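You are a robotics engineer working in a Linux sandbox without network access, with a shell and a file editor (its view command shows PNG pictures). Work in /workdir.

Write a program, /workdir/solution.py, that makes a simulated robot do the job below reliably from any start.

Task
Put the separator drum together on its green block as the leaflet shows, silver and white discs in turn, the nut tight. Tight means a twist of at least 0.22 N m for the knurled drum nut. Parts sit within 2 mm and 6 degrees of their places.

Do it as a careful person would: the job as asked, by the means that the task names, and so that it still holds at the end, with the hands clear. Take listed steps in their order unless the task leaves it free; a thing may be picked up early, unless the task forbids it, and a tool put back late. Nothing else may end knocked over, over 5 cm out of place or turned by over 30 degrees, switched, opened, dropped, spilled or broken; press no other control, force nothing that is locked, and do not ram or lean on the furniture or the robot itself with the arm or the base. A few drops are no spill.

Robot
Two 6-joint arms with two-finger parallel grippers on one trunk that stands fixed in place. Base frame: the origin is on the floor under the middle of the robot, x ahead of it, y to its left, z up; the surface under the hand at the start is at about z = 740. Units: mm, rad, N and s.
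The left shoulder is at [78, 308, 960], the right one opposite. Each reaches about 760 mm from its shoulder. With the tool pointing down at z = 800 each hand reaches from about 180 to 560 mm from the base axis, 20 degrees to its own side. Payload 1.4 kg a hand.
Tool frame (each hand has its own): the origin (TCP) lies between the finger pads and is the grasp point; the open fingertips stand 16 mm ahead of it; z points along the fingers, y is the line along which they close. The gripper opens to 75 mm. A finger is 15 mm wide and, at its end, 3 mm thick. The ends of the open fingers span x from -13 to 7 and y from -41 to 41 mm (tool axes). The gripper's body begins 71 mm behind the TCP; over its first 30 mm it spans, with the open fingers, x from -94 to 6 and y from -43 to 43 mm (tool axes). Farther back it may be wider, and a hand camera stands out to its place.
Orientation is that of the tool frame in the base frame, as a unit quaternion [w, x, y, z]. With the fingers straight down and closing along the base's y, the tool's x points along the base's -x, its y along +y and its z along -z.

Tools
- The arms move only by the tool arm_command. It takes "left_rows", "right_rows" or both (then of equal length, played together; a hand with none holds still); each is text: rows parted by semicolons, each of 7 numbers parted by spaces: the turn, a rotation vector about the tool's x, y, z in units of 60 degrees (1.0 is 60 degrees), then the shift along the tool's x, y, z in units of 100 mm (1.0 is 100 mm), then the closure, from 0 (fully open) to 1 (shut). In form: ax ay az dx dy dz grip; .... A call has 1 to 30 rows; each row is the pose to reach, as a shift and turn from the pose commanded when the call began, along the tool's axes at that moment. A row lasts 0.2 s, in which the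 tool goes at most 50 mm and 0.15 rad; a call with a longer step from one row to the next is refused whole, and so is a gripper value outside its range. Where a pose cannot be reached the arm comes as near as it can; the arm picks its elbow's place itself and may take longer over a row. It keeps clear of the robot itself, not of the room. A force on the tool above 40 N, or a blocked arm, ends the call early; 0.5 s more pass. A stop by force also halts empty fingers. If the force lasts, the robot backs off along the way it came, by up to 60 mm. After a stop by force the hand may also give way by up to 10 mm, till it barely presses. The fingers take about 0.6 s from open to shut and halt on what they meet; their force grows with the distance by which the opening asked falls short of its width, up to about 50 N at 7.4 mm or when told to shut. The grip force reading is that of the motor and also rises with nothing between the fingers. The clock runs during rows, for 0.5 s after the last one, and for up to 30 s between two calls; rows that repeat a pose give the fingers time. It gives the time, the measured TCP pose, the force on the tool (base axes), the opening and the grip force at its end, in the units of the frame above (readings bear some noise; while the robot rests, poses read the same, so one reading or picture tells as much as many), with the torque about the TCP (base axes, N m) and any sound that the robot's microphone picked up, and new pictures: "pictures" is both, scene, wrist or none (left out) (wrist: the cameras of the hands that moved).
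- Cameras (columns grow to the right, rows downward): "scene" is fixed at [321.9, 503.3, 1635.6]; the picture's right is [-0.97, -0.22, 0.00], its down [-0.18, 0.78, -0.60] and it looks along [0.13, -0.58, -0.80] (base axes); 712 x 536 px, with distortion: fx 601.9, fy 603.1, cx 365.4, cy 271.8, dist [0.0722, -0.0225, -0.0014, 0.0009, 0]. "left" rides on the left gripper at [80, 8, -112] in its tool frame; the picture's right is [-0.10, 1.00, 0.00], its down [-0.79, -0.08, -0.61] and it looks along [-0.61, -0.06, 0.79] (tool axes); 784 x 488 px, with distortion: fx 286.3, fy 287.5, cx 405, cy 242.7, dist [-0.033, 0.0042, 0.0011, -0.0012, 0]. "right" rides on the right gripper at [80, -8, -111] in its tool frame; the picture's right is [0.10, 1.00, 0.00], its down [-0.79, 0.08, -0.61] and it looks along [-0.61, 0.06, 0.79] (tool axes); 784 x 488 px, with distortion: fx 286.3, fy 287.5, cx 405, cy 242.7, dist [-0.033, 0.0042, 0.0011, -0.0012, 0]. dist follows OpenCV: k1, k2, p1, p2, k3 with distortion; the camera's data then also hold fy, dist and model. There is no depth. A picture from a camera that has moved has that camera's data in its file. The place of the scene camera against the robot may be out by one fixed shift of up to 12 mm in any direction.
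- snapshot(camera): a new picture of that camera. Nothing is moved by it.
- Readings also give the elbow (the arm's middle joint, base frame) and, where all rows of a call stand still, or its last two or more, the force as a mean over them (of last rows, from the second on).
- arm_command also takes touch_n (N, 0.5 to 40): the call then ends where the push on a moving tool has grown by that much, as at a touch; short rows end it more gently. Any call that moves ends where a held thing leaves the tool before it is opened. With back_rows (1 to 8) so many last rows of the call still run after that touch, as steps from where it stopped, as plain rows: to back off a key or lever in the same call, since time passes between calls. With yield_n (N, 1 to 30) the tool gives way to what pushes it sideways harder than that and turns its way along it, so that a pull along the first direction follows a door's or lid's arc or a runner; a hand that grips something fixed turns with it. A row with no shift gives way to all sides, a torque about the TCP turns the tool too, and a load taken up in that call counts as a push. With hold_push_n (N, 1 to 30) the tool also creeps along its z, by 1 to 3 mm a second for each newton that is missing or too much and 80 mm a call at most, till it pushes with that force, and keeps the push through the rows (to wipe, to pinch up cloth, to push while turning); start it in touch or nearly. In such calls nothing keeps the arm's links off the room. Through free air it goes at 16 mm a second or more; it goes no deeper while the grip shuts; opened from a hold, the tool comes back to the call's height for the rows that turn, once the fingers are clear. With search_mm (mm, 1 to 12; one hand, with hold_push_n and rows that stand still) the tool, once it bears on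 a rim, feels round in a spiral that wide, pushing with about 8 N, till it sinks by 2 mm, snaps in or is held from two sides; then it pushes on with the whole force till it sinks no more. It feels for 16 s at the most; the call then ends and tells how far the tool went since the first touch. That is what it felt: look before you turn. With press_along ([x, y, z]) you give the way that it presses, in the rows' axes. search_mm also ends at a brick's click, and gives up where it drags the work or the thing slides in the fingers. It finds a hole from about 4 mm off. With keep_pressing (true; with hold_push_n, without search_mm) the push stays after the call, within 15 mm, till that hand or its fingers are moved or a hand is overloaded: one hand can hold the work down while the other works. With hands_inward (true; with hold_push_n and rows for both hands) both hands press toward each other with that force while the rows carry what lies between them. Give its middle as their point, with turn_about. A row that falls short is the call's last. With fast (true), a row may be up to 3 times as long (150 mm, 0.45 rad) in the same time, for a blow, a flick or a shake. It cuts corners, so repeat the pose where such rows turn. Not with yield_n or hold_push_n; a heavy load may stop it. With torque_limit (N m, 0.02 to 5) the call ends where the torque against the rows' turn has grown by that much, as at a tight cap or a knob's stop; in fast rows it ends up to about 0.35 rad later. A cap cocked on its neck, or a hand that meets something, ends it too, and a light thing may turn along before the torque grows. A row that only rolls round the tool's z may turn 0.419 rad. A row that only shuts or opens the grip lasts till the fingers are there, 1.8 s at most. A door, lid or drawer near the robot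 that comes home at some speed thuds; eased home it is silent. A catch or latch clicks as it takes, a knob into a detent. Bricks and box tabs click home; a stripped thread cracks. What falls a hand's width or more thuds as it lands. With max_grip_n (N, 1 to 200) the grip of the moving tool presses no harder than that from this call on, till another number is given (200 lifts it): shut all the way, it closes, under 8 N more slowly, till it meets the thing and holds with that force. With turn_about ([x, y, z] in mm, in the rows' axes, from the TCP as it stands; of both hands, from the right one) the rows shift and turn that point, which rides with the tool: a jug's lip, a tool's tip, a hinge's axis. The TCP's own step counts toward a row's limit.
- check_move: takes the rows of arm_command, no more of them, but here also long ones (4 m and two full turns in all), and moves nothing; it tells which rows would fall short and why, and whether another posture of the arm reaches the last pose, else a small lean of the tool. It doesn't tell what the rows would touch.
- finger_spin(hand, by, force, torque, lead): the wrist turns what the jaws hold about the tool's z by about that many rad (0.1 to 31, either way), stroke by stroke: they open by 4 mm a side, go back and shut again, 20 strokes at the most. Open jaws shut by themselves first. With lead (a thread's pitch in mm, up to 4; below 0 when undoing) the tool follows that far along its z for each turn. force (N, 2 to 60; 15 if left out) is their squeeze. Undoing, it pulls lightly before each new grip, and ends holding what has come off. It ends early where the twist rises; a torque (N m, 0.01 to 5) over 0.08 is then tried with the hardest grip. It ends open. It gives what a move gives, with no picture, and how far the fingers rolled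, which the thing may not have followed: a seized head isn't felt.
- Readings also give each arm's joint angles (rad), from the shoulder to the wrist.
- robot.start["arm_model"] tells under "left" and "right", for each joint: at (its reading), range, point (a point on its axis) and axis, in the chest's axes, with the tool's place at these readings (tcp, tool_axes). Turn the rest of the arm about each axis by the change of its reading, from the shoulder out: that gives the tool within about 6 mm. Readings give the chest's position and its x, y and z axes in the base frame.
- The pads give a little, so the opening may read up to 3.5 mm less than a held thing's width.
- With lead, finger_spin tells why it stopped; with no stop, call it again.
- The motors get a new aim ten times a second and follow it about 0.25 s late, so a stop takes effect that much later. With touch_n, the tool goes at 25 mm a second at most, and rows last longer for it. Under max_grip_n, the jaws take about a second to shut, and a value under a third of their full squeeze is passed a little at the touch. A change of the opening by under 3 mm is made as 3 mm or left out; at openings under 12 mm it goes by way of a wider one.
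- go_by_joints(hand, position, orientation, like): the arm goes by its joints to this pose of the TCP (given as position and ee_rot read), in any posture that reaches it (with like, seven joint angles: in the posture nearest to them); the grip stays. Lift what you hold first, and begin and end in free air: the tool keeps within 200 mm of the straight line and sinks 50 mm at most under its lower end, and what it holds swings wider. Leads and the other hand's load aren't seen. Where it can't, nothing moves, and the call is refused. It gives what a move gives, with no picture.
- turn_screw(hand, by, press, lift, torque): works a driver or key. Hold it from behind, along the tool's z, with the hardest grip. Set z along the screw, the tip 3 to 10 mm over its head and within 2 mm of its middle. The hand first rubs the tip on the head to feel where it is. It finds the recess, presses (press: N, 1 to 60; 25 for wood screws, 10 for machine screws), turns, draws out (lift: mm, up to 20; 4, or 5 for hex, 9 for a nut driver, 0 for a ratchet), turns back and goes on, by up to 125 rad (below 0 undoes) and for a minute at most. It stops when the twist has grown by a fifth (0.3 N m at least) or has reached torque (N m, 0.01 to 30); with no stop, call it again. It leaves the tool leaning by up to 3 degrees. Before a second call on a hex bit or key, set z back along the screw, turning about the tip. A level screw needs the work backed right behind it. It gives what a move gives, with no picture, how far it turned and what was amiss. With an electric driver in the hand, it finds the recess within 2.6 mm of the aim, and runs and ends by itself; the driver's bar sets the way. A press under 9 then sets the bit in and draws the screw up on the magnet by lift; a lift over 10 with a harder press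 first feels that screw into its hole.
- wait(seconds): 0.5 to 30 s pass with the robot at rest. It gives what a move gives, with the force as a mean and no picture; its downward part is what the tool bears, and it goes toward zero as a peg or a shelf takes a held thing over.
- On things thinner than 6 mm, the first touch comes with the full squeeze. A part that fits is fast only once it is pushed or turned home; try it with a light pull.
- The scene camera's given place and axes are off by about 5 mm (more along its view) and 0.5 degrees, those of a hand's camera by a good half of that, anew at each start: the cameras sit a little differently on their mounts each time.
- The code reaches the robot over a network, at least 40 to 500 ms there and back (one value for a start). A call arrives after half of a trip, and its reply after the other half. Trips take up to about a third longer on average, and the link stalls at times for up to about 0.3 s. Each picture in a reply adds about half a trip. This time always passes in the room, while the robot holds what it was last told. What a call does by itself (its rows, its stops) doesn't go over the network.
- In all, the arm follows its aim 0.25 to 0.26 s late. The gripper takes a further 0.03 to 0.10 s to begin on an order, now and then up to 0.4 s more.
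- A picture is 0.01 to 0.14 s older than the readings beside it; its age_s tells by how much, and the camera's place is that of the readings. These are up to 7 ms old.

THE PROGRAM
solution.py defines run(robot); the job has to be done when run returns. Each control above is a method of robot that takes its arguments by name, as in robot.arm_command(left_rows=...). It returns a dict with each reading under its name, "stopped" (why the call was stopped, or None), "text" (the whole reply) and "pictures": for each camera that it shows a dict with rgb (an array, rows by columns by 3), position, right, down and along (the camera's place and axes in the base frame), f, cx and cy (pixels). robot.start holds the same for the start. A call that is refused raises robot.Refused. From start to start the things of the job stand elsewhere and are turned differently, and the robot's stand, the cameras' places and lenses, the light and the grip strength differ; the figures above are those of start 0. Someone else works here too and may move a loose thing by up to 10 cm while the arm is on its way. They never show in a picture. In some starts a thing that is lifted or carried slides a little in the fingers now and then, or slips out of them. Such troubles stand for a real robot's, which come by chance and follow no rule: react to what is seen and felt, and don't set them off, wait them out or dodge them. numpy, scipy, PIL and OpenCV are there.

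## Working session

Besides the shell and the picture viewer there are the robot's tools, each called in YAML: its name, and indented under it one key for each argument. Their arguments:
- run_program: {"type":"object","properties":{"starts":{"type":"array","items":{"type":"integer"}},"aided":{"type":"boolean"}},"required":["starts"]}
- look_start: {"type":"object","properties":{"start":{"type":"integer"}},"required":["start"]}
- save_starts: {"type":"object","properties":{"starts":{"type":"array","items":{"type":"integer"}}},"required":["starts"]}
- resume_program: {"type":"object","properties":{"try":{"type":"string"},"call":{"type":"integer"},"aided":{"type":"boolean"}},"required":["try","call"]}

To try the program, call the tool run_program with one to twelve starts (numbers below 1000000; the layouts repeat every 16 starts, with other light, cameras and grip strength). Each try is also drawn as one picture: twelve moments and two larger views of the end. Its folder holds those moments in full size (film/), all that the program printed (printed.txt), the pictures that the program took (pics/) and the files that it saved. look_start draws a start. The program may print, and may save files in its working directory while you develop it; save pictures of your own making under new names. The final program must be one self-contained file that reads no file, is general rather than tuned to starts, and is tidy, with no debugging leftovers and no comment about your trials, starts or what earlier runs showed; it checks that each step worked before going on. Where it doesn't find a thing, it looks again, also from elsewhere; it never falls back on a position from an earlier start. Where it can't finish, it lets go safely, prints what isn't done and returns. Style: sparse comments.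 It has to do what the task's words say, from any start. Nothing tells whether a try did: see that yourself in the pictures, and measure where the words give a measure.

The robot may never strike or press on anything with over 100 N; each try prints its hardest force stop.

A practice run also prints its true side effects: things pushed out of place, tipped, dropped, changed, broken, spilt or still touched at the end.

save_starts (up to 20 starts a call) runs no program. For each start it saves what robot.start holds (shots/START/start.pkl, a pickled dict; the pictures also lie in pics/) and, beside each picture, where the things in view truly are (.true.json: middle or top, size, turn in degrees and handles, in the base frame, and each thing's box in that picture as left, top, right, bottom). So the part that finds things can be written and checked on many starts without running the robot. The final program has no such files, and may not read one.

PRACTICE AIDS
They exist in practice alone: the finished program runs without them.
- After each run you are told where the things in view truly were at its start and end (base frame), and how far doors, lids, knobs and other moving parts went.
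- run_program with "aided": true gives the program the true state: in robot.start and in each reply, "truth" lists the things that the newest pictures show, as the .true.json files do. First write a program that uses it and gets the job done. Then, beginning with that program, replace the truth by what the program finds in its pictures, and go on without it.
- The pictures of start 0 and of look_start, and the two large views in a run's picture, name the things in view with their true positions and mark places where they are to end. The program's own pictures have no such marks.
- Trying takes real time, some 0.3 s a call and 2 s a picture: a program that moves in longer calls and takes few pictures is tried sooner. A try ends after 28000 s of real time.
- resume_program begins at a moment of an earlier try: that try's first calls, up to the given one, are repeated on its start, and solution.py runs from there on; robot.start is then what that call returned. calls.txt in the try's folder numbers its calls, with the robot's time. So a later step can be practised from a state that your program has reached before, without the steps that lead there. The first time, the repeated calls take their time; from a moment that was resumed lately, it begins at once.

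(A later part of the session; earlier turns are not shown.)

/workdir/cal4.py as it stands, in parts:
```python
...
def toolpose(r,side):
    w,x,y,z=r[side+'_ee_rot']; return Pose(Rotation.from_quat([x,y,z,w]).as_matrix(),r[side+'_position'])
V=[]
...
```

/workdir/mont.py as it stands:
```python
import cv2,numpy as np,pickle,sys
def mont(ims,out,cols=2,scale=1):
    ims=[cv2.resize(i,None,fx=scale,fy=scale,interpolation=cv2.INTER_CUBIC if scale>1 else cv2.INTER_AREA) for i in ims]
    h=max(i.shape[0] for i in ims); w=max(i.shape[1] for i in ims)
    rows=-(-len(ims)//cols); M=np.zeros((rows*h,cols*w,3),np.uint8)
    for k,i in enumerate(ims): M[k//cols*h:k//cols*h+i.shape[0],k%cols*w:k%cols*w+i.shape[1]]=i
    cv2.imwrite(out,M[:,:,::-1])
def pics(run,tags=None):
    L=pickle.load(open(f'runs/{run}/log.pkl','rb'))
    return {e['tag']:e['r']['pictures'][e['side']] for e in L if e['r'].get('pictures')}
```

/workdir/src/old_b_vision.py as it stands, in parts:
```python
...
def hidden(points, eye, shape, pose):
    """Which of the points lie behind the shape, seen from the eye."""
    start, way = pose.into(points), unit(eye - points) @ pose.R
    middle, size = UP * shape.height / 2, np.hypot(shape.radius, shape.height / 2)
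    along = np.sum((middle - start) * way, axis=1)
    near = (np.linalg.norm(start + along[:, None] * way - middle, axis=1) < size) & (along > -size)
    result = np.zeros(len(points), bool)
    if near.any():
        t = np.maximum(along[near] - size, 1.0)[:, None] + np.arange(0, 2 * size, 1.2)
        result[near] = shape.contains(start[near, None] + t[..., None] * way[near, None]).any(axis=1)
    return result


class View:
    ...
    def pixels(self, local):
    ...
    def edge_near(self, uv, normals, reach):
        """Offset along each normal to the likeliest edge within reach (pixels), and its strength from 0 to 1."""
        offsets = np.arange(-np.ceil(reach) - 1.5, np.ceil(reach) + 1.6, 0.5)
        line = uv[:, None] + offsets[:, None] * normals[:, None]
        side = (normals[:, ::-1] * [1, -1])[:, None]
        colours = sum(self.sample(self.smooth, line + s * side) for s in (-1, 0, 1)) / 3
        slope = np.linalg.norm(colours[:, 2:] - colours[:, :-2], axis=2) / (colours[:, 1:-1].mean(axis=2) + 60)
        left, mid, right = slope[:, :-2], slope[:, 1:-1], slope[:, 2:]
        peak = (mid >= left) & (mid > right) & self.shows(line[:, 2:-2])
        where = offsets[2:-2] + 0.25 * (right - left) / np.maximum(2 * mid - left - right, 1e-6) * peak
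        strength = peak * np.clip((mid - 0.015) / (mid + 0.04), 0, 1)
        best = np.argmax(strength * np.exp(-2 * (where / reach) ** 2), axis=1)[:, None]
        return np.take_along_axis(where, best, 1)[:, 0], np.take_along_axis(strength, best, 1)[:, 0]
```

View /workdir/v/b.png

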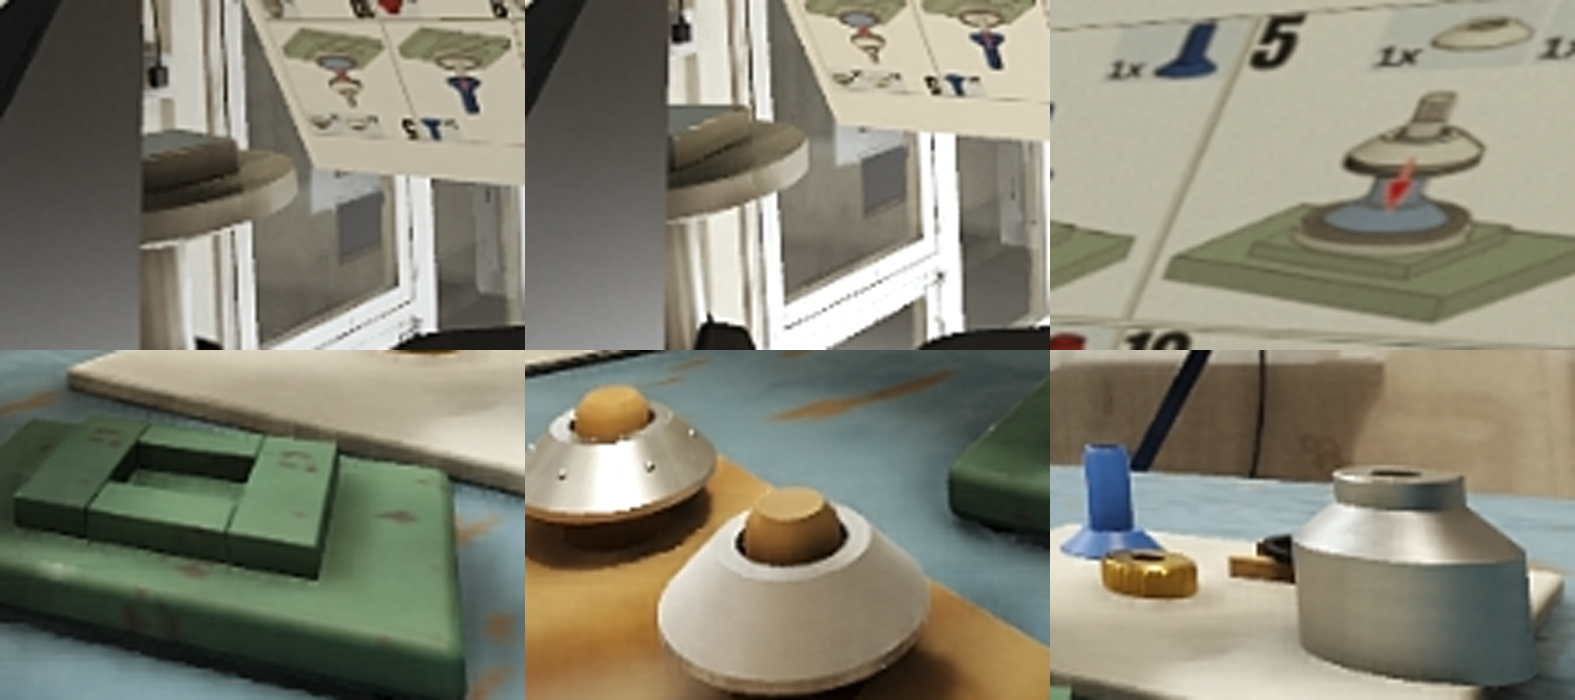

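```bash
cd /workdir; cat > src/a_arm.py <<'EOF'
"""Assembles the separator drum: hand cameras fit the parts' edges, a Kalman filter ties arms and parts together."""
import cv2
import numpy as np
from scipy.linalg import block_diag
from scipy.spatial.transform import Rotation

UP = np.array([0.0, 0.0, 1.0])
JOINTS = [0, 1, 3, 4, 5, 6]


class Trouble(Exception):
    pass


# ---------------------------------------------------------------- geometry

def rot(vector):
    return cv2.Rodrigues(np.asarray(vector, float))[0]


def rotvec(matrix):
    return Rotation.from_matrix(matrix).as_rotvec()


def turn(degrees):
    return rot(UP * np.radians(degrees))


def norm(v):
    return np.linalg.norm(v, axis=-1)


def unit(v):
    return v / np.maximum(norm(v), 1e-9)[..., None]


def wrap(degrees, period=360):
    return (degrees + period / 2) % period - period / 2


def bearing(v):
    return np.degrees(np.arctan2(v[1], v[0]))


def tool_axes(heading, pitch):
    """Fingers down, their tips leaning by pitch toward heading (degrees)."""
    return turn(heading) @ rot([0, -np.radians(pitch), 0]) @ np.diag([-1.0, 1.0, -1.0])


class Pose:
    def __init__(self, R, p):
        self.R, self.p = np.array(R, float), np.array(p, float)

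    def __matmul__(self, other):
        return Pose(self.R @ other.R, self.R @ other.p + self.p)

    def __add__(self, shift):
        return Pose(self.R, self.p + shift)

    def inverse(self):
        return Pose(self.R.T, -self.R.T @ self.p)

    def out(self, points):
        return points @ self.R.T + self.p

    def into(self, points):
        return (points - self.p) @ self.R

    def nudged(self, step):
        """Shifted by step[:3] and turned about its own origin by step[3:]."""
        return Pose(rot(step[3:]) @ self.R, self.p + step[:3])

    def minus(self, other):
        return np.r_[self.p - other.p, rotvec(self.R @ other.R.T)]

    @property
    def tilt(self):
        return np.degrees(np.arccos(np.clip(self.R[2, 2], -1, 1)))

    @property
    def yaw(self):
        return bearing(self.R[:, 1]) - 90


def upright(p, yaw=0.0):
    return Pose(turn(yaw), p)


class Chain:
    def __init__(self, start, side):
        model = start["arm_model"][side]
        origin, axes = np.array(start["chest position"]), np.array(start["chest axes"])
        self.at = np.array(model["at"])[JOINTS]
        self.limits = np.array(model["range"])[JOINTS]
        self.points = np.array(model["point"])[JOINTS] @ axes + origin
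        self.axes = unit(np.array(model["axis"])[JOINTS] @ axes)
        self.tcp = np.array(model["tcp"]) @ axes + origin
        self.tool = rot(rotvec((np.array(model["tool_axes"]) @ axes).T))

    def forward(self, q):
        """The tool's pose and its Jacobian."""
        R, t, axes, points = np.eye(3), np.zeros(3), [], []
        for axis, point, angle in zip(self.axes, self.points, q - self.at):
            axes.append(R @ axis)
            points.append(R @ point + t)
            step = rot(axis * angle)
            R, t = R @ step, t + R @ (point - step @ point)
        p, axes = R @ self.tcp + t, np.array(axes)
        return Pose(R @ self.tool, p), np.vstack([np.cross(axes, p - np.array(points)).T, axes.T])

    def inverse(self, goal, q):
        q, weight = q.copy(), np.array([1, 1, 1, 200, 200, 200.0])
        for _ in range(25):
            pose, J = self.forward(q)
            error = goal.minus(pose) * weight
            if np.abs(error).max() < 0.005:
                return q
            J = J * weight[:, None]
            step = np.linalg.solve(J.T @ J + 4 * np.eye(6), J.T @ error)
            q += step * min(1, 0.4 / np.abs(step).max())
        return None

    def room(self, q):
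        """The least angle by which q stays within the joints' ranges and short of a stretched elbow."""
        if q is None:
            return -1.0
        return min((q[2] - 0.3) / 2, np.min(q - self.limits[:, 0]), np.min(self.limits[:, 1] - q))

EOF
cat > src/b_vision.py <<'EOF'

# ---------------------------------------------------------------- shapes

def circle(r, z, count):
    a = np.linspace(0, 2 * np.pi, count, endpoint=False)
    return np.c_[r * np.cos(a), r * np.sin(a), np.full(count, z)], np.c_[-np.sin(a), np.cos(a), 0 * a]


def stroke(start, end, spacing):
    count = int(np.clip(norm(end - start) / spacing, 2, 22))
    along = (np.arange(count)[:, None] + 0.5) / count
    return start + along * (end - start), np.tile(unit(end - start), (count, 1))


class Round:
    """A turned part given by its section (radius, height), anticlockwise.

    Creases index the corners that always show, contours those that show only against the background,
    flanks the sides that give a silhouette; skin is a circle on the surface where its colour is read.
    """

    def __init__(self, section, creases, contours, flanks, skin):
        self.section, self.creases, self.contours, self.flanks = np.array(section, float), creases, contours, flanks
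        self.radius, self.height = self.section.max(axis=0)
        self.skin = circle(*skin, 36)[0]
        solid = np.zeros((int(self.height * 4) + 4, int(self.radius * 4) + 4), np.uint8)
        cv2.fillPoly(solid, [np.round(self.section * 4 + [0, 1]).astype(np.int32)], 1)
        self.solid = cv2.erode(solid, np.ones((3, 3), np.uint8)) > 0

    def contains(self, points):
        row = np.clip(points[..., 2] * 4 + 1.5, 0, self.solid.shape[0] - 1).astype(int)
        column = np.minimum(np.hypot(points[..., 0], points[..., 1]) * 4 + 0.5, self.solid.shape[1] - 1).astype(int)
        return self.solid[row, column]

    def edges(self, eye):
        lines = []
        for i in self.creases + self.contours:
            r, z = self.section[i]
            points, tangents = circle(r, z, int(np.clip(3 * r, 24, 72)))
            if i in self.contours:
                outward, rise = points[:, :2] @ eye[:2] / r - r, eye[2] - z
                before, after = self.section[i] - self.section[i - 1], self.section[i + 1] - self.section[i]
                keep = (before[1] * outward > before[0] * rise) != (after[1] * outward > after[0] * rise)
                points, tangents = points[keep], tangents[keep]
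            lines.append((points, tangents))
        for i in self.flanks:
            (r0, z0), (r1, z1) = self.section[i:i + 2]
            cosine = (r0 + (r1 - r0) / (z1 - z0) * (eye[2] - z0)) / max(np.hypot(eye[0], eye[1]), 1e-6)
            for side in (-1, 1) if abs(cosine) < 0.95 else ():
                a = np.arctan2(eye[1], eye[0]) + side * np.arccos(cosine)
                way = np.array([np.cos(a), np.sin(a), 0])
                lines.append(stroke(r0 * way + z0 * UP, r1 * way + z1 * UP, 2.2))
        return lines


class Torus(Round):
    def __init__(self, middle, wall):
        a = np.linspace(0, 2 * np.pi, 12, endpoint=False)
        super().__init__(np.c_[middle + wall * np.cos(a), wall + wall * np.sin(a)], [], [], [], (middle, 1.8 * wall))
        self.line, self.wall = circle(middle, wall, 72), wall

    def edges(self, eye):
        points, tangents = self.line
        aside = self.wall * unit(np.cross(tangents, eye - points))
        return [(points + aside, tangents), (points - aside, tangents)]


class Blocky:
    """Boxes (half x, half y, bottom, top) less hollows; rims (half x, half y, height, post) show as edges."""

    def __init__(self, boxes, hollows, rims, skin):
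        self.boxes, self.hollows, self.lines = boxes, hollows, []
        self.radius = max(np.hypot(box[0], box[1]) for box in boxes)
        self.height = max(box[3] for box in boxes)
        self.skin = circle(*skin, 36)[0]
        for a, b, z, post in rims:
            corners = np.array([[a, b, z], [-a, b, z], [-a, -b, z], [a, -b, z]], float)
            for start, end in zip(corners, np.roll(corners, -1, axis=0)):
                self.lines.append(stroke(start + 0.06 * (end - start), end - 0.06 * (end - start), 2.2))
                if post:
                    self.lines.append(stroke(start, start + post * UP, 1.2))

    def contains(self, points):
        x, y, z = np.abs(points[..., 0]), np.abs(points[..., 1]), points[..., 2]

        def within(boxes, skin):
            return np.any([(x < a - skin) & (y < b - skin) & (z > low + skin) & (z < high - skin)
                           for a, b, low, high in boxes], axis=0)
        return within(self.boxes, 0.3) & ~within(self.hollows, -0.3)

    def edges(self, eye):
        return self.lines


def hidden(points, eye, shape, pose):
    """Which of the points lie behind the shape, seen from the eye."""
    start, way = pose.into(points), unit(eye - points) @ pose.R
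    middle, size = UP * shape.height / 2, np.hypot(shape.radius, shape.height / 2)
    along = np.sum((middle - start) * way, axis=1)
    near = (norm(start + along[:, None] * way - middle) < size) & (along > -size)
    result = np.zeros(len(points), bool)
    if near.any():
        t = np.maximum(along[near] - size, 1.0)[:, None] + np.arange(0, 2 * size, 1.2)
        result[near] = shape.contains(start[near, None] + t[..., None] * way[near, None]).any(axis=1)
    return result


def hand_hulls(opening):
    """Convex pieces of a hand, as corner points in its tool frame."""
    cuts = [(16, -5, 2.7), (-12, -25, 7.4), (-30, -38, 15), (-50, -64, 24), (-72, -94, 24)]
    rings = [[(6.5, 0, z), (6.5, thick, z), (far, 0, z), (far, min(thick, 6), z)] for z, far, thick in cuts]
    hulls = [(np.array(a + b) + [0, opening / 2, 0]) * [1, side, 1] for side in (-1, 1) for a, b in zip(rings, rings[1:])]
    return hulls + [np.array([(x, y, z) for x in (8, -94) for y in (-50, 50) for z in (-68, -125)], float)]


def finger_edges(opening):
    """The fingers' outlines as the hand's own camera sees them, in the tool frame."""
    outer = [(6.5, 2.47, 15), (6.5, 5.19, 0), (6.5, 7.37, -12), (6.5, 14.96, -30), (6.5, 23.26, -50)]
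    pairs = [*zip(outer, outer[1:]), ((-8.32, 0, 12), (-33.82, 0, -25)), ((6.5, 0.6, 14.87), (6.5, 2.4, 14.87))]
    return [stroke(*((np.array(pair) + [0, opening / 2, 0]) * [1, side, 1]), 2.2) for side in (-1, 1) for pair in pairs]


# ---------------------------------------------------------------- pictures

class Sighting:
    """A fitted pose with its score and its normal equations (info, pull) about the expected pose."""

    def __init__(self, pose, score=0.0, share=0.0, info=None, pull=None, strain=0.0):
        self.pose, self.score, self.share, self.info, self.pull, self.strain = pose, score, share, info, pull, strain


class View:
    def __init__(self, picture):
        self.focal = np.array([picture["f"], picture.get("fy", picture["f"])])
        self.middle = np.array([picture["cx"], picture["cy"]])
        self.dist = np.array(picture.get("dist", np.zeros(5)), float)
        axes = np.array([picture[key] for key in ("right", "down", "along")]).T
        self.camera = Pose(rot(rotvec(axes)), picture["position"])
        self.smooth = cv2.GaussianBlur(picture["rgb"].astype(np.float32), (0, 0), 0.7)
        self.free = np.zeros(self.smooth.shape[:2], np.uint8)
        self.free[4:-4, 4:-4] = 1
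        self.grain = None

    def project(self, points):
        local = self.camera.into(points)
        depth = np.maximum(local[..., 2], 5.0)
        x, y = np.clip(local[..., 0] / depth, -2.2, 2.2), np.clip(local[..., 1] / depth, -2.2, 2.2)
        k1, k2, p1, p2, k3 = self.dist
        r2 = x * x + y * y
        gain = 1 + r2 * (k1 + r2 * (k2 + r2 * k3))
        bent = np.stack([x * gain + 2 * p1 * x * y + p2 * (r2 + 2 * x * x),
                         y * gain + p1 * (r2 + 2 * y * y) + 2 * p2 * x * y], axis=-1)
        return bent * self.focal + self.middle

    def gradient(self, points):
        """Pixels per mm: for each point a 2 x 3 matrix."""
        return np.stack([self.project(points + 0.1 * axis) - self.project(points) for axis in np.eye(3)], axis=-1) / 0.1

    def on_level(self, uv, z):
        matrix = np.array([[self.focal[0], 0, self.middle[0]], [0, self.focal[1], self.middle[1]], [0, 0, 1]])
        xy = cv2.undistortPoints(np.array(uv, float).reshape(-1, 1, 2), matrix, self.dist)[:, 0]
        rays = np.c_[xy, np.ones(len(xy))] @ self.camera.R.T
        return self.camera.p + rays * ((z - self.camera.p[2]) / np.minimum(rays[:, 2], -0.05))[:, None]

    def sample(self, image, uv, mode=cv2.INTER_LINEAR):
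        if len(uv) == 0:
            return np.zeros(uv.shape[:-1] + image.shape[2:])
        flat = uv.reshape(len(uv), -1, 2).astype(np.float32)
        return cv2.remap(image, flat, None, mode).reshape(uv.shape[:-1] + image.shape[2:])

    def shows(self, uv):
        return self.sample(self.free, uv, cv2.INTER_NEAREST) > 0

    def blank(self, hulls, margin):
        for hull in hulls:
            if self.camera.into(hull)[:, 2].min() > 10:
                corners = cv2.convexHull(np.round(self.project(hull)).astype(np.int32))
                cv2.fillConvexPoly(self.free, corners, 0)
                cv2.polylines(self.free, [corners], True, 0, 2 * margin)

    def visible(self, points, bodies):
        seen = self.shows(self.project(points))
        for shape, pose in bodies:
            seen[seen] = ~hidden(points[seen], self.camera.p, shape, pose)
        return seen

    def trace(self, points, tangents):
        uv = self.project(points)
        return uv, unit(self.project(points + 0.2 * tangents) - uv)[:, ::-1] * [-1, 1]

    def outline(self, shape, pose, others=()):
        """Visible edge points and tangents in the shape's frame, and their share of those that face the camera."""
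        points, tangents = (np.vstack(column) for column in zip(*shape.edges(pose.into(self.camera.p))))
        facing = ~hidden(pose.out(points), self.camera.p, shape, pose)
        points, tangents = points[facing], tangents[facing]
        seen = self.visible(pose.out(points), others)
        return points[seen], tangents[seen], seen.mean()

    def colours(self, shape, pose, others=()):
        points = pose.out(shape.skin)
        return self.sample(self.smooth, self.project(points[self.visible(points, [(shape, pose), *others])]))

    def edge_near(self, uv, normals, reach):
        """Offset along each normal to the likeliest edge within reach (pixels), and its strength from 0 to 1."""
        offsets = np.arange(-np.ceil(reach) - 1.5, np.ceil(reach) + 1.6, 0.5)
        line = uv[:, None] + offsets[:, None] * normals[:, None]
        side = (normals[:, ::-1] * [1, -1])[:, None]
        colours = sum(self.sample(self.smooth, line + s * side) for s in (-1, 0, 1)) / 3
        slope = norm(colours[:, 2:] - colours[:, :-2]) / (colours[:, 1:-1].mean(axis=2) + 60)
        left, mid, right = slope[:, :-2], slope[:, 1:-1], slope[:, 2:]
        peak = (mid >= left) & (mid > right) & self.shows(line[:, 2:-2])
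        where = offsets[2:-2] + 0.25 * (right - left) / np.maximum(2 * mid - left - right, 1e-6) * peak
        strength = peak * np.clip((mid - 0.015) / (mid + 0.04), 0, 1)
        best = np.argmax(strength * np.exp(-2 * (where / reach) ** 2), axis=1)[:, None]
        return np.take_along_axis(where, best, 1)[:, 0], np.take_along_axis(strength, best, 1)[:, 0]

    def agreement(self, uv, normals):
        """How well the picture's gradients follow the normals, from -1 to 1."""
        if self.grain is None:
            soft = cv2.GaussianBlur(self.smooth, (0, 0), 0.6)
            gx, gy = (cv2.Sobel(soft, cv2.CV_32F, *d) / (soft.mean(axis=2, keepdims=True) + 60) for d in ((1, 0), (0, 1)))
            doubled = np.dstack([(gx * gx - gy * gy).sum(axis=2), (2 * gx * gy).sum(axis=2)])
            doubled *= (self.free / (norm(doubled) + 0.06))[..., None]
            self.grain = cv2.GaussianBlur(doubled.astype(np.float32), (0, 0), 1.0)
        grain = self.sample(self.grain, uv)
        return grain[..., 0] * (normals[:, 0] ** 2 - normals[:, 1] ** 2) + grain[..., 1] * 2 * normals[:, 0] * normals[:, 1]

    def slide(self, shape, pose, offsets, others=()):
        """The agreement of the shape's outline with the picture for each shift in pixels."""
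        points, tangents, share = self.outline(shape, pose, others)
        if len(points) < 15:
            return np.zeros(len(offsets))
        thin = max(1, len(points) // 90)
        uv, normals = self.trace(pose.out(points[::thin]), tangents[::thin] @ pose.R.T)
        return self.agreement(uv + offsets[:, None], normals).mean(axis=1) * share ** 0.3

    def fit(self, shape, expected, spread, start, others=(), reaches=(4, 3, 2.5, 2, 1.5, 1.5)):
        """Refines start on the picture's edges; spread is the covariance about the expected pose."""
        pose, prior = start, np.linalg.inv(spread + 1e-9 * np.eye(6))
        for count, reach in enumerate(reaches):
            if count % 3 == 0:
                local, tangents, share = self.outline(shape, pose, others)
                if len(local) < 15:
                    return Sighting(pose)
            points = pose.out(local)
            uv, normals = self.trace(points, tangents @ pose.R.T)
            offset, strength = self.edge_near(uv, normals, reach)
            strength = strength * np.clip(0.3 + 1.4 * self.agreement(uv + offset[:, None] * normals, normals), 0, 1)
            push = np.einsum("ni,nij->nj", normals, self.gradient(points))
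            J = np.c_[push, np.cross(points - pose.p, push)]
            off, step = pose.minus(expected), np.zeros(6)
            for _ in range(3):
                weight = strength / (1 + ((offset - J @ step) / (reach / 3)) ** 2) * min(3, 400 / len(J))
                info, pull = J.T @ (J * weight[:, None]), J.T @ (weight * (offset + J @ off))
                step = np.linalg.solve(info + prior, pull) - off
            pose = expected.nudged(off + step)
        score = np.mean(strength * np.exp(-((offset - J @ step) / 0.9) ** 2))
        return Sighting(pose, score, share, info, pull, (off + step) @ prior @ (off + step))

    def track(self, shape, expected, spread, others=()):
        """The best fit within the spread."""
        arm = expected.R @ UP * shape.height / 3
        G = self.gradient(expected.p + arm)
        H = np.c_[G, np.cross(arm, G)]
        blur = H @ spread @ H.T + np.eye(2)
        reach = np.minimum(3.5 * np.sqrt(np.diag(blur)), 70)
        offsets = np.stack(np.meshgrid(*(np.arange(-(r // 1.5), r // 1.5 + 1) * 1.5 for r in reach)), -1).reshape(-1, 2)
        strain = np.sum(offsets @ np.linalg.inv(blur) * offsets, axis=1)
        offsets, strain = offsets[strain < 14], strain[strain < 14]
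        scores = self.slide(shape, expected, offsets, others) - 0.005 * strain
        fits = []
        for i in peaks(offsets, scores, 4, 3):
            if scores[i] > 0.7 * scores.max() or not fits:
                start = expected.nudged(spread @ H.T @ np.linalg.solve(blur, offsets[i]))
                fits.append(self.fit(shape, expected, spread, start, others))
        return max(fits, key=lambda fit: fit.score - 0.003 * fit.strain)


def peaks(places, scores, apart, count):
    """Indices of the best scores whose places lie apart."""
    left, found = np.ones(len(scores), bool), []
    while left.any() and len(found) < count:
        found.append(np.flatnonzero(left)[np.argmax(scores[left])])
        left &= norm(places - places[found[-1]]) > apart
    return found

EOF
cat > src/c_world.py <<'EOF'

# ---------------------------------------------------------------- the parts

TABLE, BOARD = 740.0, 750.0


class Kind:
    """A sort of part: its shape, how many there are, where it may rest (height, doubt) and a test of its colour."""

    def __init__(self, name, shape, count, level, tint):
        self.name, self.shape, self.count, self.level, self.tint = name, shape, count, level, tint

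    def matches(self, colours):
        return self.tint(colours[..., 0] + 5, colours[..., 1] + 5, colours[..., 2] + 5)


def pale(r, g, b):
    return (r < 1.7 * g) & (b < 1.25 * g) & (r > 0.75 * g) & (g > 45)


BLOCK = Kind("block", Blocky([(59.3, 49.4, 0, 14.2), (33.9, 33.9, 13, 23.7)], [(15.75, 15.75, 16, 40)],
                             [(33.9, 33.9, 23.7, 0), (15.75, 15.75, 23.7, 0), (59.3, 49.4, 14.2, 0)], (27, 24)),
             1, (TABLE, 0.3), lambda r, g, b: (g > 1.08 * r) & (g > 1.1 * b))
BOTTOM = Kind("drum bottom", Round([(0, 8), (32, 8), (32, 14.1), (25, 14.1), (25, 16.2), (6.2, 20), (6.2, 77), (5.5, 77),
                                    (5.5, 88), (4.9, 89), (0, 89)], [2, 4, 9], [1], [5, 7], (28.5, 14.2)),
              1, (BOARD - 3, 5), pale)
RING = Kind("sealing ring", Torus(27.5, 2.1), 1, (BOARD + 9, 0.5), lambda r, g, b: (r < 80) & (g < 80) & (b < 80))
HOLDER = Kind("disc holder", Round([(6.3, 0), (22.7, 0), (22.7, 0.5), (12, 11), (9, 11), (9, 48), (7.8, 50), (6.3, 50)],
                                   [1, 7], [5, 6], [2, 4], (17, 6.3)),
              1, (BOARD, 0.5), lambda r, g, b: (b > 1.5 * r) & (b > 1.22 * g))
DISC = Kind("disc", Round([(9.8, 0), (24, 0), (24, 1.4), (14.1, 12.2), (9.8, 12.2)], [3, 4], [1, 2], [2], (19, 7)),
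            7, (BOARD + 12, 0.4), pale)
CONE = Kind("red cone", Round([(9.7, 0), (24, 0), (24, 1.4), (14.1, 12), (12.5, 12), (12.5, 21.7), (9.7, 21.7)],
                              [5, 6], [1, 2], [2, 4], (19, 7)),
            1, (BOARD + 12, 0.4), lambda r, g, b: (r > 1.7 * g) & (r > 1.7 * b))
COVER = Kind("drum cover", Round([(6.9, 0), (29.6, 0), (29.6, 35.6), (16.2, 49), (16.2, 58.4), (6.9, 58.4)],
                                 [2, 4, 5], [1], [1, 2, 3], (23, 42.4)),
             1, (BOARD - 3, 5), pale)
NUT = Kind("drum nut", Round([(5.9, 0), (16.4, 0), (16.4, 13.2), (5.9, 13.2)], [2, 3], [1], [1], (11, 13.3)),
           1, (BOARD, 0.5), lambda r, g, b: (r > 1.35 * b) & (g > 1.2 * b))
KINDS = [BLOCK, CONE, HOLDER, RING, NUT, COVER, BOTTOM, DISC]
FOOT = Blocky([(15, 15, 0, 8)], [(0, 0, 0, 0)], [(15, 15, 0, 7.5), (15, 15, 8, 0)], (10, 0))


# ---------------------------------------------------------------- what is known

class Belief:
    """A Kalman filter; each node owns a slice of its error state."""

    def __init__(self):
        self.P, self.nodes = np.zeros((0, 0)), []

    def enrol(self, node, doubts):
        node.index = len(self.P) + np.arange(len(doubts))
        self.P = block_diag(self.P, np.diag(np.square(doubts)))
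        self.nodes.append(node)

    def loosen(self, index, doubts, keep=1.0):
        self.P[index] *= np.reshape(keep, (-1, 1))
        self.P[:, index] *= keep
        self.P[index, index] += np.square(doubts)

    def update(self, H, info, pull):
        gain = self.P @ H.T @ np.linalg.inv(np.eye(len(H)) + info @ H @ self.P @ H.T)
        change = gain @ pull
        self.P = self.P - gain @ info @ H @ self.P
        self.P = (self.P + self.P.T) / 2
        for node in self.nodes:
            node.correct(change[node.index])


def about(twists, lever):
    """Twists (columns) taken at a point that lies by lever from their own."""
    return np.vstack([twists[:3] + np.cross(twists[3:].T, lever).T, twists[3:]])


class Node:
    """A pose that rides on its parent (None: the room)."""

    def __init__(self, belief, parent, local, doubts):
        self.belief, self.parent, self.local = belief, parent, local
        belief.enrol(self, doubts)

    @property
    def pose(self):
        return self.parent.pose @ self.local if self.parent else self.local

    def correct(self, change):
        self.local = self.local.nudged(change)

    def jacobian(self, point):
        J = self.parent.jacobian(point) if self.parent else np.zeros((6, len(self.belief.P)))
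        R = self.parent.pose.R if self.parent else np.eye(3)
        J[:, self.index] += about(block_diag(R, R), point - self.pose.p)
        return J

    def against(self, other):
        """How the error state moves this node relative to the other."""
        point = self.pose.p
        return self.jacobian(point) - (other.jacobian(point) if other else 0)

    def loosen(self, doubts):
        self.belief.loosen(self.index, doubts)

    def hand_to(self, parent):
        frame = parent.pose if parent else upright([0, 0, 0])
        change = np.eye(len(self.belief.P))
        change[self.index] = block_diag(frame.R.T, frame.R.T) @ self.against(parent)
        self.belief.P = change @ self.belief.P @ change.T
        self.parent, self.local = parent, frame.inverse() @ self.pose

    def reset(self, parent, local, doubts):
        self.parent, self.local = parent, local
        self.belief.loosen(self.index, doubts, 0.0)


class Thing(Node):
    def __init__(self, belief, kind, pose, doubts):
        super().__init__(belief, None, pose, doubts)
        self.kind, self.shape = kind, kind.shape
        self.seen, self.whiteness = None, []


def resting_doubts(kind):
    lean = 0.12 if kind is COVER else 0.004
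    return np.array([12, 12, kind.level[1], lean, lean, 0.1 if kind is BLOCK else 0.001])


class World:
    def __init__(self):
        self.belief, self.things = Belief(), []

    def all(self, kind):
        return [thing for thing in self.things if thing.kind is kind]

    def bodies(self, but=None):
        return [(thing.shape, thing.pose) for thing in self.things if thing is not but]

    def sight(self, view, lens, thing):
        view.camera, H = lens.pose, thing.against(lens)
        return view.track(thing.shape, thing.pose, H @ self.belief.P @ H.T, self.bodies(thing))

    def plausible(self, view, kind, sighting, others, least):
        if sighting.score < least or sighting.share < 0.25 or sighting.strain > 30:
            return False
        colours = view.colours(kind.shape, sighting.pose, others)
        return len(colours) < 4 or kind.matches(colours).mean() > 0.4

    def absorb(self, view, lens, thing, sighting):
        """Edges err together, so a fit is trusted no further than a fraction of a pixel in place and size."""
        ray = thing.pose.p - lens.pose.p
        pixel = norm(ray) / view.focal[0]
        depth = 0.25 * pixel / min(thing.shape.radius, 35) * ray
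        floor = block_diag((0.15 * pixel) ** 2 * np.eye(3) + np.outer(depth, depth), 0.004 ** 2 * np.eye(3))
        damp = np.linalg.inv(np.eye(6) + sighting.info @ floor)
        self.belief.update(thing.against(lens), damp @ sighting.info, damp @ sighting.pull)
        thing.seen, view.camera = sighting, lens.pose

    def observe(self, view, lens):
        """Fits the known things that the view shows, the plainest first."""
        def plainness(thing):
            share = view.outline(thing.shape, thing.pose, self.bodies(thing))[2]
            return (share > 0.25) * share * min(thing.shape.radius, 40) / norm(thing.pose.p - lens.pose.p)

        for thing in self.things:
            thing.seen = None
        ranked = sorted(((plainness(thing), thing) for thing in self.things), key=lambda pair: -pair[0])
        for size, thing in ranked:
            if size > 0.04:
                sighting = self.sight(view, lens, thing)
                if self.plausible(view, thing.kind, sighting, self.bodies(thing), 0.33):
                    self.absorb(view, lens, thing, sighting)

    def candidates(self, view, kind, level):
        """Poses on the level where the picture looks most like the kind, found tile by tile."""
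        shape, lift = kind.shape, UP * kind.shape.height / 3
        tinted = cv2.blur((kind.matches(view.smooth) * view.free).astype(np.float32), (41, 41))
        tiles = np.mgrid[12:view.free.shape[1]:24, 12:view.free.shape[0]:24].reshape(2, -1).T
        offsets = np.mgrid[-12:13:2, -12:13:2].reshape(2, -1).T
        poses, scores = [], []
        for tile, p in zip(tiles, view.on_level(tiles, level + lift[2]) - lift):
            if tinted[tile[1], tile[0]] < (0.3 if kind is BLOCK else 0.02) or norm(p - view.camera.p) > 480:
                continue
            for yaw in range(0, 180, 6) if kind is BLOCK else [0]:
                if 220 < p[0] < 720 and abs(p[1]) < 620:
                    score = view.slide(shape, upright(p, yaw), offsets)
                    poses.append(upright(view.on_level(tile + offsets[score.argmax()], level + lift[2])[0] - lift, yaw))
                    scores.append(score.max())
        places = np.array([pose.p for pose in poses])
        return [poses[i] for i in peaks(places, np.array(scores), 12, 4 + 2 * kind.count) if scores[i] > 0.12]

    def discover(self, view, lens, kind, level=None):
        """Adds the things of a kind that the view shows and that are not known yet."""
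        view.camera, doubts = lens.pose, resting_doubts(kind)
        found = []
        for pose in self.candidates(view, kind, level or kind.level[0]):
            H = lens.jacobian(pose.p)
            spread = np.diag(doubts ** 2) + H @ self.belief.P @ H.T
            sighting = view.fit(kind.shape, pose, spread, pose, self.bodies(), (6, 5, 4, 3, 3, 2, 2, 1.5, 1.5))
            if sighting.share > 0.55 and self.plausible(view, kind, sighting, self.bodies(), 0.4):
                found.append((sighting, pose, view.camera))
        for sighting, pose, camera in sorted(found, key=lambda entry: -entry[0].score):
            view.camera = lens.pose
            middle = (view.camera @ camera.inverse() @ sighting.pose).p
            p = view.camera.p + (middle - view.camera.p) * (pose.p[2] - view.camera.p[2]) / (middle[2] - view.camera.p[2])
            crowded = any(norm((p - thing.pose.p)[:2]) < 0.6 * (kind.shape.radius + thing.shape.radius)
                          for thing in self.things if thing.pose.p[2] < pose.p[2] + 40)
            if crowded or len(self.all(kind)) >= kind.count:
                continue
            thing = Thing(self.belief, kind, upright(p, pose.yaw), doubts)
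            H = thing.against(lens)
            sighting = view.fit(kind.shape, thing.pose, H @ self.belief.P @ H.T, view.camera @ camera.inverse() @ sighting.pose,
                                self.bodies(), (3, 2, 1.5, 1.5))
            if self.plausible(view, kind, sighting, self.bodies(), 0.4):
                self.things.append(thing)
                self.absorb(view, lens, thing, sighting)

EOF
cat > src/d_hand.py <<'EOF'

# ---------------------------------------------------------------- the arms

STIFFNESS = np.array([80.0, 80.0, 80.0, 5.0, 5.0, 5.0])
FRICTION = np.array([[-8, -31, -19, -15, -13, -13], [8, 21, 13, 13, 13, 13]]) / 1000
BACKLASH = np.array([3, 2, 0.5, 0.7, 2, 1]) / 1000
MID_POSTURE = np.array([0, 0.7, 1.2, 0.9, 1.57, 0])
DRIFT = np.array([2.5, 2.5, 2.5, 4, 4, 4]) / 1000


class Arm:
    """Knows where the tool truly is (joint offsets, slopes and drift are in the belief) and drives it there."""

    def __init__(self, robot, side, belief):
        self.robot, self.side, self.belief = robot, side, belief
        self.chain = Chain(robot.start, side)
        self.errors, self.play = np.zeros((3, 6)), np.zeros(6)
        belief.enrol(self, np.r_[0.012, 0.015, 0.015, 0.05, 0.04, 0.04, np.full(6, 0.006), DRIFT])
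        self.q = self.chain.at.copy()
        self.aim, self.friction = self.q.copy(), FRICTION.copy()
        self.closure, self.weight, self.held = 0.0, 0.0, None
        self.read(robot.start)
        self.lens = self.mount(robot.start)

    def true_joints(self, q):
        return q + self.errors[0] + self.errors[1] * (q - MID_POSTURE) + self.errors[2] + self.play

    def correct(self, change):
        self.errors += change.reshape(3, 6)
        self.pose, self.J = self.chain.forward(self.true_joints(self.q))

    def jacobian(self, point):
        J, twists = np.zeros((6, len(self.belief.P))), about(self.J, point - self.pose.p)
        J[:, self.index] = np.hstack([twists, twists * (self.q - MID_POSTURE), twists])
        return J

    def told_pose(self, reply):
        w, x, y, z = reply[self.side + "_ee_rot"]
        return Pose(Rotation.from_quat([x, y, z, w]).as_matrix(), reply[self.side + "_position"])

    def read(self, reply):
        q = np.array(reply[self.side + "_joint angles"])[JOINTS]
        play = np.clip(self.play - (q - self.q), -BACKLASH, BACKLASH)
        keep = np.exp(-np.abs(q - self.q).max() / 0.4)
        self.belief.loosen(self.index[12:], np.hypot(DRIFT * np.sqrt(1 - keep ** 2), 0.3 * (play - self.play)), keep)
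        self.errors[2] *= keep
        self.q, self.play, self.reply = q, play, reply
        self.opening = reply[self.side + "_opening"]
        self.correct(np.zeros(18))

    def mount(self, reply):
        """Finds how the camera sits on the hand from the outlines of the fingers."""
        view = View(reply["pictures"][self.side])
        told = self.told_pose(reply).inverse() @ view.camera
        points, tangents = (np.vstack(column) for column in zip(*finger_edges(self.opening)))
        prior, off = np.diag([1 / 2.5 ** 2] * 3 + [1 / 0.004 ** 2] * 3), np.zeros(6)
        for reach in (14, 12, 10, 8, 6, 5, 4, 3, 3, 2, 2, 1.5, 1.5):
            view.camera = told.nudged(off)
            uv, normals = view.trace(points, tangents)
            offset, strength = view.edge_near(uv, normals, reach)
            push = -np.einsum("ni,nij->nj", normals, view.gradient(points))
            J = np.c_[push, np.cross(points - view.camera.p, push)]
            weight = strength / (1 + (offset / (reach / 3)) ** 2)
            off = np.linalg.solve(J.T @ (J * weight[:, None]) + prior, J.T @ (weight * (offset + J @ off)))
        if np.mean((np.abs(offset) < 1) & (strength > 0.2)) < 0.55:
            return Node(self.belief, self, told, [3, 3, 3, 0.005, 0.005, 0.005])
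        return Node(self.belief, self, told.nudged(off), [0.6, 0.4, 0.6, 0.003, 0.003, 0.003])

    def view(self, picture):
        view = View(picture)
        view.camera = self.lens.pose
        view.blank([self.pose.out(hull) for hull in hand_hulls(self.opening)], 3)
        return view

EOF
cat > dev.py <<'EOF'
import pickle,json,time,sys,os
exec(''.join(open('/workdir/src/'+f).read() for f in ('a_arm.py','b_vision.py','c_world.py','d_hand.py','e_job.py') if os.path.exists('/workdir/src/'+f)))
from mont import mont
np.set_printoptions(precision=2,suppress=True,linewidth=200)
NAMES={'green drum block':BLOCK,'drum bottom':BOTTOM,'rubber sealing ring':RING,'disc holder':HOLDER,'silver disc':DISC,'white disc':DISC,'red dividing cone':CONE,'drum cover':COVER,'knurled drum nut':NUT}
def draw(v,items,scale=1,col=(255,0,255)):
    im=np.clip(v.smooth,0,255).astype(np.uint8); im[v.free==0]=im[v.free==0]//2+np.array([40,0,0],np.uint8)
    im=cv2.resize(im,None,fx=scale,fy=scale,interpolation=cv2.INTER_CUBIC)
    for i,(sh,po) in enumerate(items):
        P,_,_=v.outline(sh,po,items[:i]+items[i+1:])
        for u in v.project(po.out(P)): cv2.circle(im,tuple(np.round((u+.5)*scale-.5).astype(int)),1 if scale>2 else 0,col,-1)
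    return im
def err(thing,truth):
    c=thing.pose.out(UP*thing.shape.height/2); ts=[t for t in truth if NAMES.get(t['name']) is thing.kind]
    if not ts: return None,None
    t=min(ts,key=lambda t:norm(c-t['centre'])); return c-t['centre'],t
class Fake:
    def __init__(s,start): s.start=start
EOF
cat > t1.py <<'EOF'
from dev import *
ims=[]
for s in map(int,sys.argv[1:]):
    st=pickle.load(open(f'shots/{s}/start.pkl','rb')); truth=sum([json.load(open(f'shots/{s}/pics/000_{c}.true.json')) for c in('scene','left','right')],[]) if 0 else []
    for c in('scene','left','right'):
        t=json.load(open(f'shots/{s}/pics/000_{c}.true.json')); truth+=t if isinstance(t,list) else t['things']
    W=World(); arms=[Arm(Fake(st),side,W.belief) for side in('right','left')]; t0=time.time()
    for a in arms:
        v=a.view(st['pictures'][a.side]); W.observe(v,a.lens)
        for k in KINDS:
            if len(W.all(k))<k.count: W.discover(v,a.lens,k)
        v.camera=a.lens.pose; ims.append(draw(v,W.bodies())[:350])
        print(s,a.side,[(t.kind.name[-6:],round(t.seen.score,2)) for t in W.things if t.seen])
    print('  %.1fs'%(time.time()-t0),[(t.kind.name[-4:],err(t,truth)[0].round().astype(int).tolist()) for t in W.things if err(t,truth)[0] is not None])
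mont(ims,'v/a.png')
EOF
python3 t1.py 0 1 5 13 | sed 's/np.float64//g'
```

```text
0 right [('block', (0.7)), ('g ring', (0.72)), ('um nut', (0.57)), (' cover', (0.55)), ('bottom', (0.43)), ('disc', (0.64)), ('disc', (0.59))]
0 left [('block', (0.66)), ('disc', (0.64)), ('disc', (0.64)), ('disc', (0.57)), ('disc', (0.57)), ('disc', (0.54))]
  2.5s [('lock', [-5, -1, 0]), ('ring', [4, 0, 0]), (' nut', [2, 1, 1]), ('over', [4, -1, -3]), ('ttom', [-2, 4, 1]), ('disc', [-7, -4, 0]), ('disc', [-7, -2, 0]), ('disc', [-10, -4, 0]), ('disc', [-8, -4, 0]), ('disc', [-10, -2, 0])]
1 right [('block', (0.71)), ('holder', (0.81)), ('g ring', (0.67)), (' cover', (0.59)), ('bottom', (0.56)), ('disc', (0.64)), ('disc', (0.62)), ('disc', (0.59))]
1 left [('block', (0.57)), ('disc', (0.53)), ('disc', (0.52)), ('disc', (0.47)), ('d cone', (0.44)), ('disc', (0.44)), ('disc', (0.44))]
  2.9s [('lock', [1, 1, 0]), ('lder', [-4, -1, 0]), ('ring', [-4, 1, 0]), ('over', [-2, 1, -2]), ('ttom', [-2, -1, -1]), ('disc', [4, 0, 0]), ('disc', [3, 2, 1]), ('disc', [5, 1, 0]), ('cone', [6, 0, 0]), ('disc', [7, 1, 0]), ('disc', [7, 2, 0])]
5 right [('block', (0.71)), ('holder', (0.71)), ('g ring', (0.7)), ('um nut', (0.63)), (' cover', (0.56)), ('bottom', (0.53)), ('disc', (0.65))]
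5 left [('block', (0.58)), ('disc', (0.61)), ('disc', (0.58)), ('disc', (0.54))]
  2.5s [('lock', [1, -6, 0]), ('lder', [1, -5, 0]), ('ring', [0, -5, 0]), (' nut', [0, -6, 1]), ('over', [-3, -3, 4]), ('ttom', [1, -6, -1]), ('disc', [3, -6, 0]), ('disc', [4, -5, 0]), ('disc', [3, -5, 0])]
13 right [('block', (0.71)), ('g ring', (0.67)), ('um nut', (0.68)), (' cover', (0.59))]
13 left [('block', (0.61)), ('g ring', (0.66)), ('disc', (0.59)), ('disc', (0.57)), ('disc', (0.56)), ('disc', (0.55)), ('disc', (0.54)), ('disc', (0.54)), ('disc', (0.47))]
  2.8s [('lock', [-1, 0, 0]), ('ring', [1, -1, 0]), (' nut', [0, 0, 1]), ('over', [-4, 0, 3]), ('disc', [-3, 0, 0]), ('disc', [-4, 0, 0]), ('disc', [-3, 0, 0]), ('disc', [-3, -1, 0]), ('disc', [-5, -1, 0]), ('disc', [-5, -1, 0]), ('disc', [-5, 0, 0])]
```

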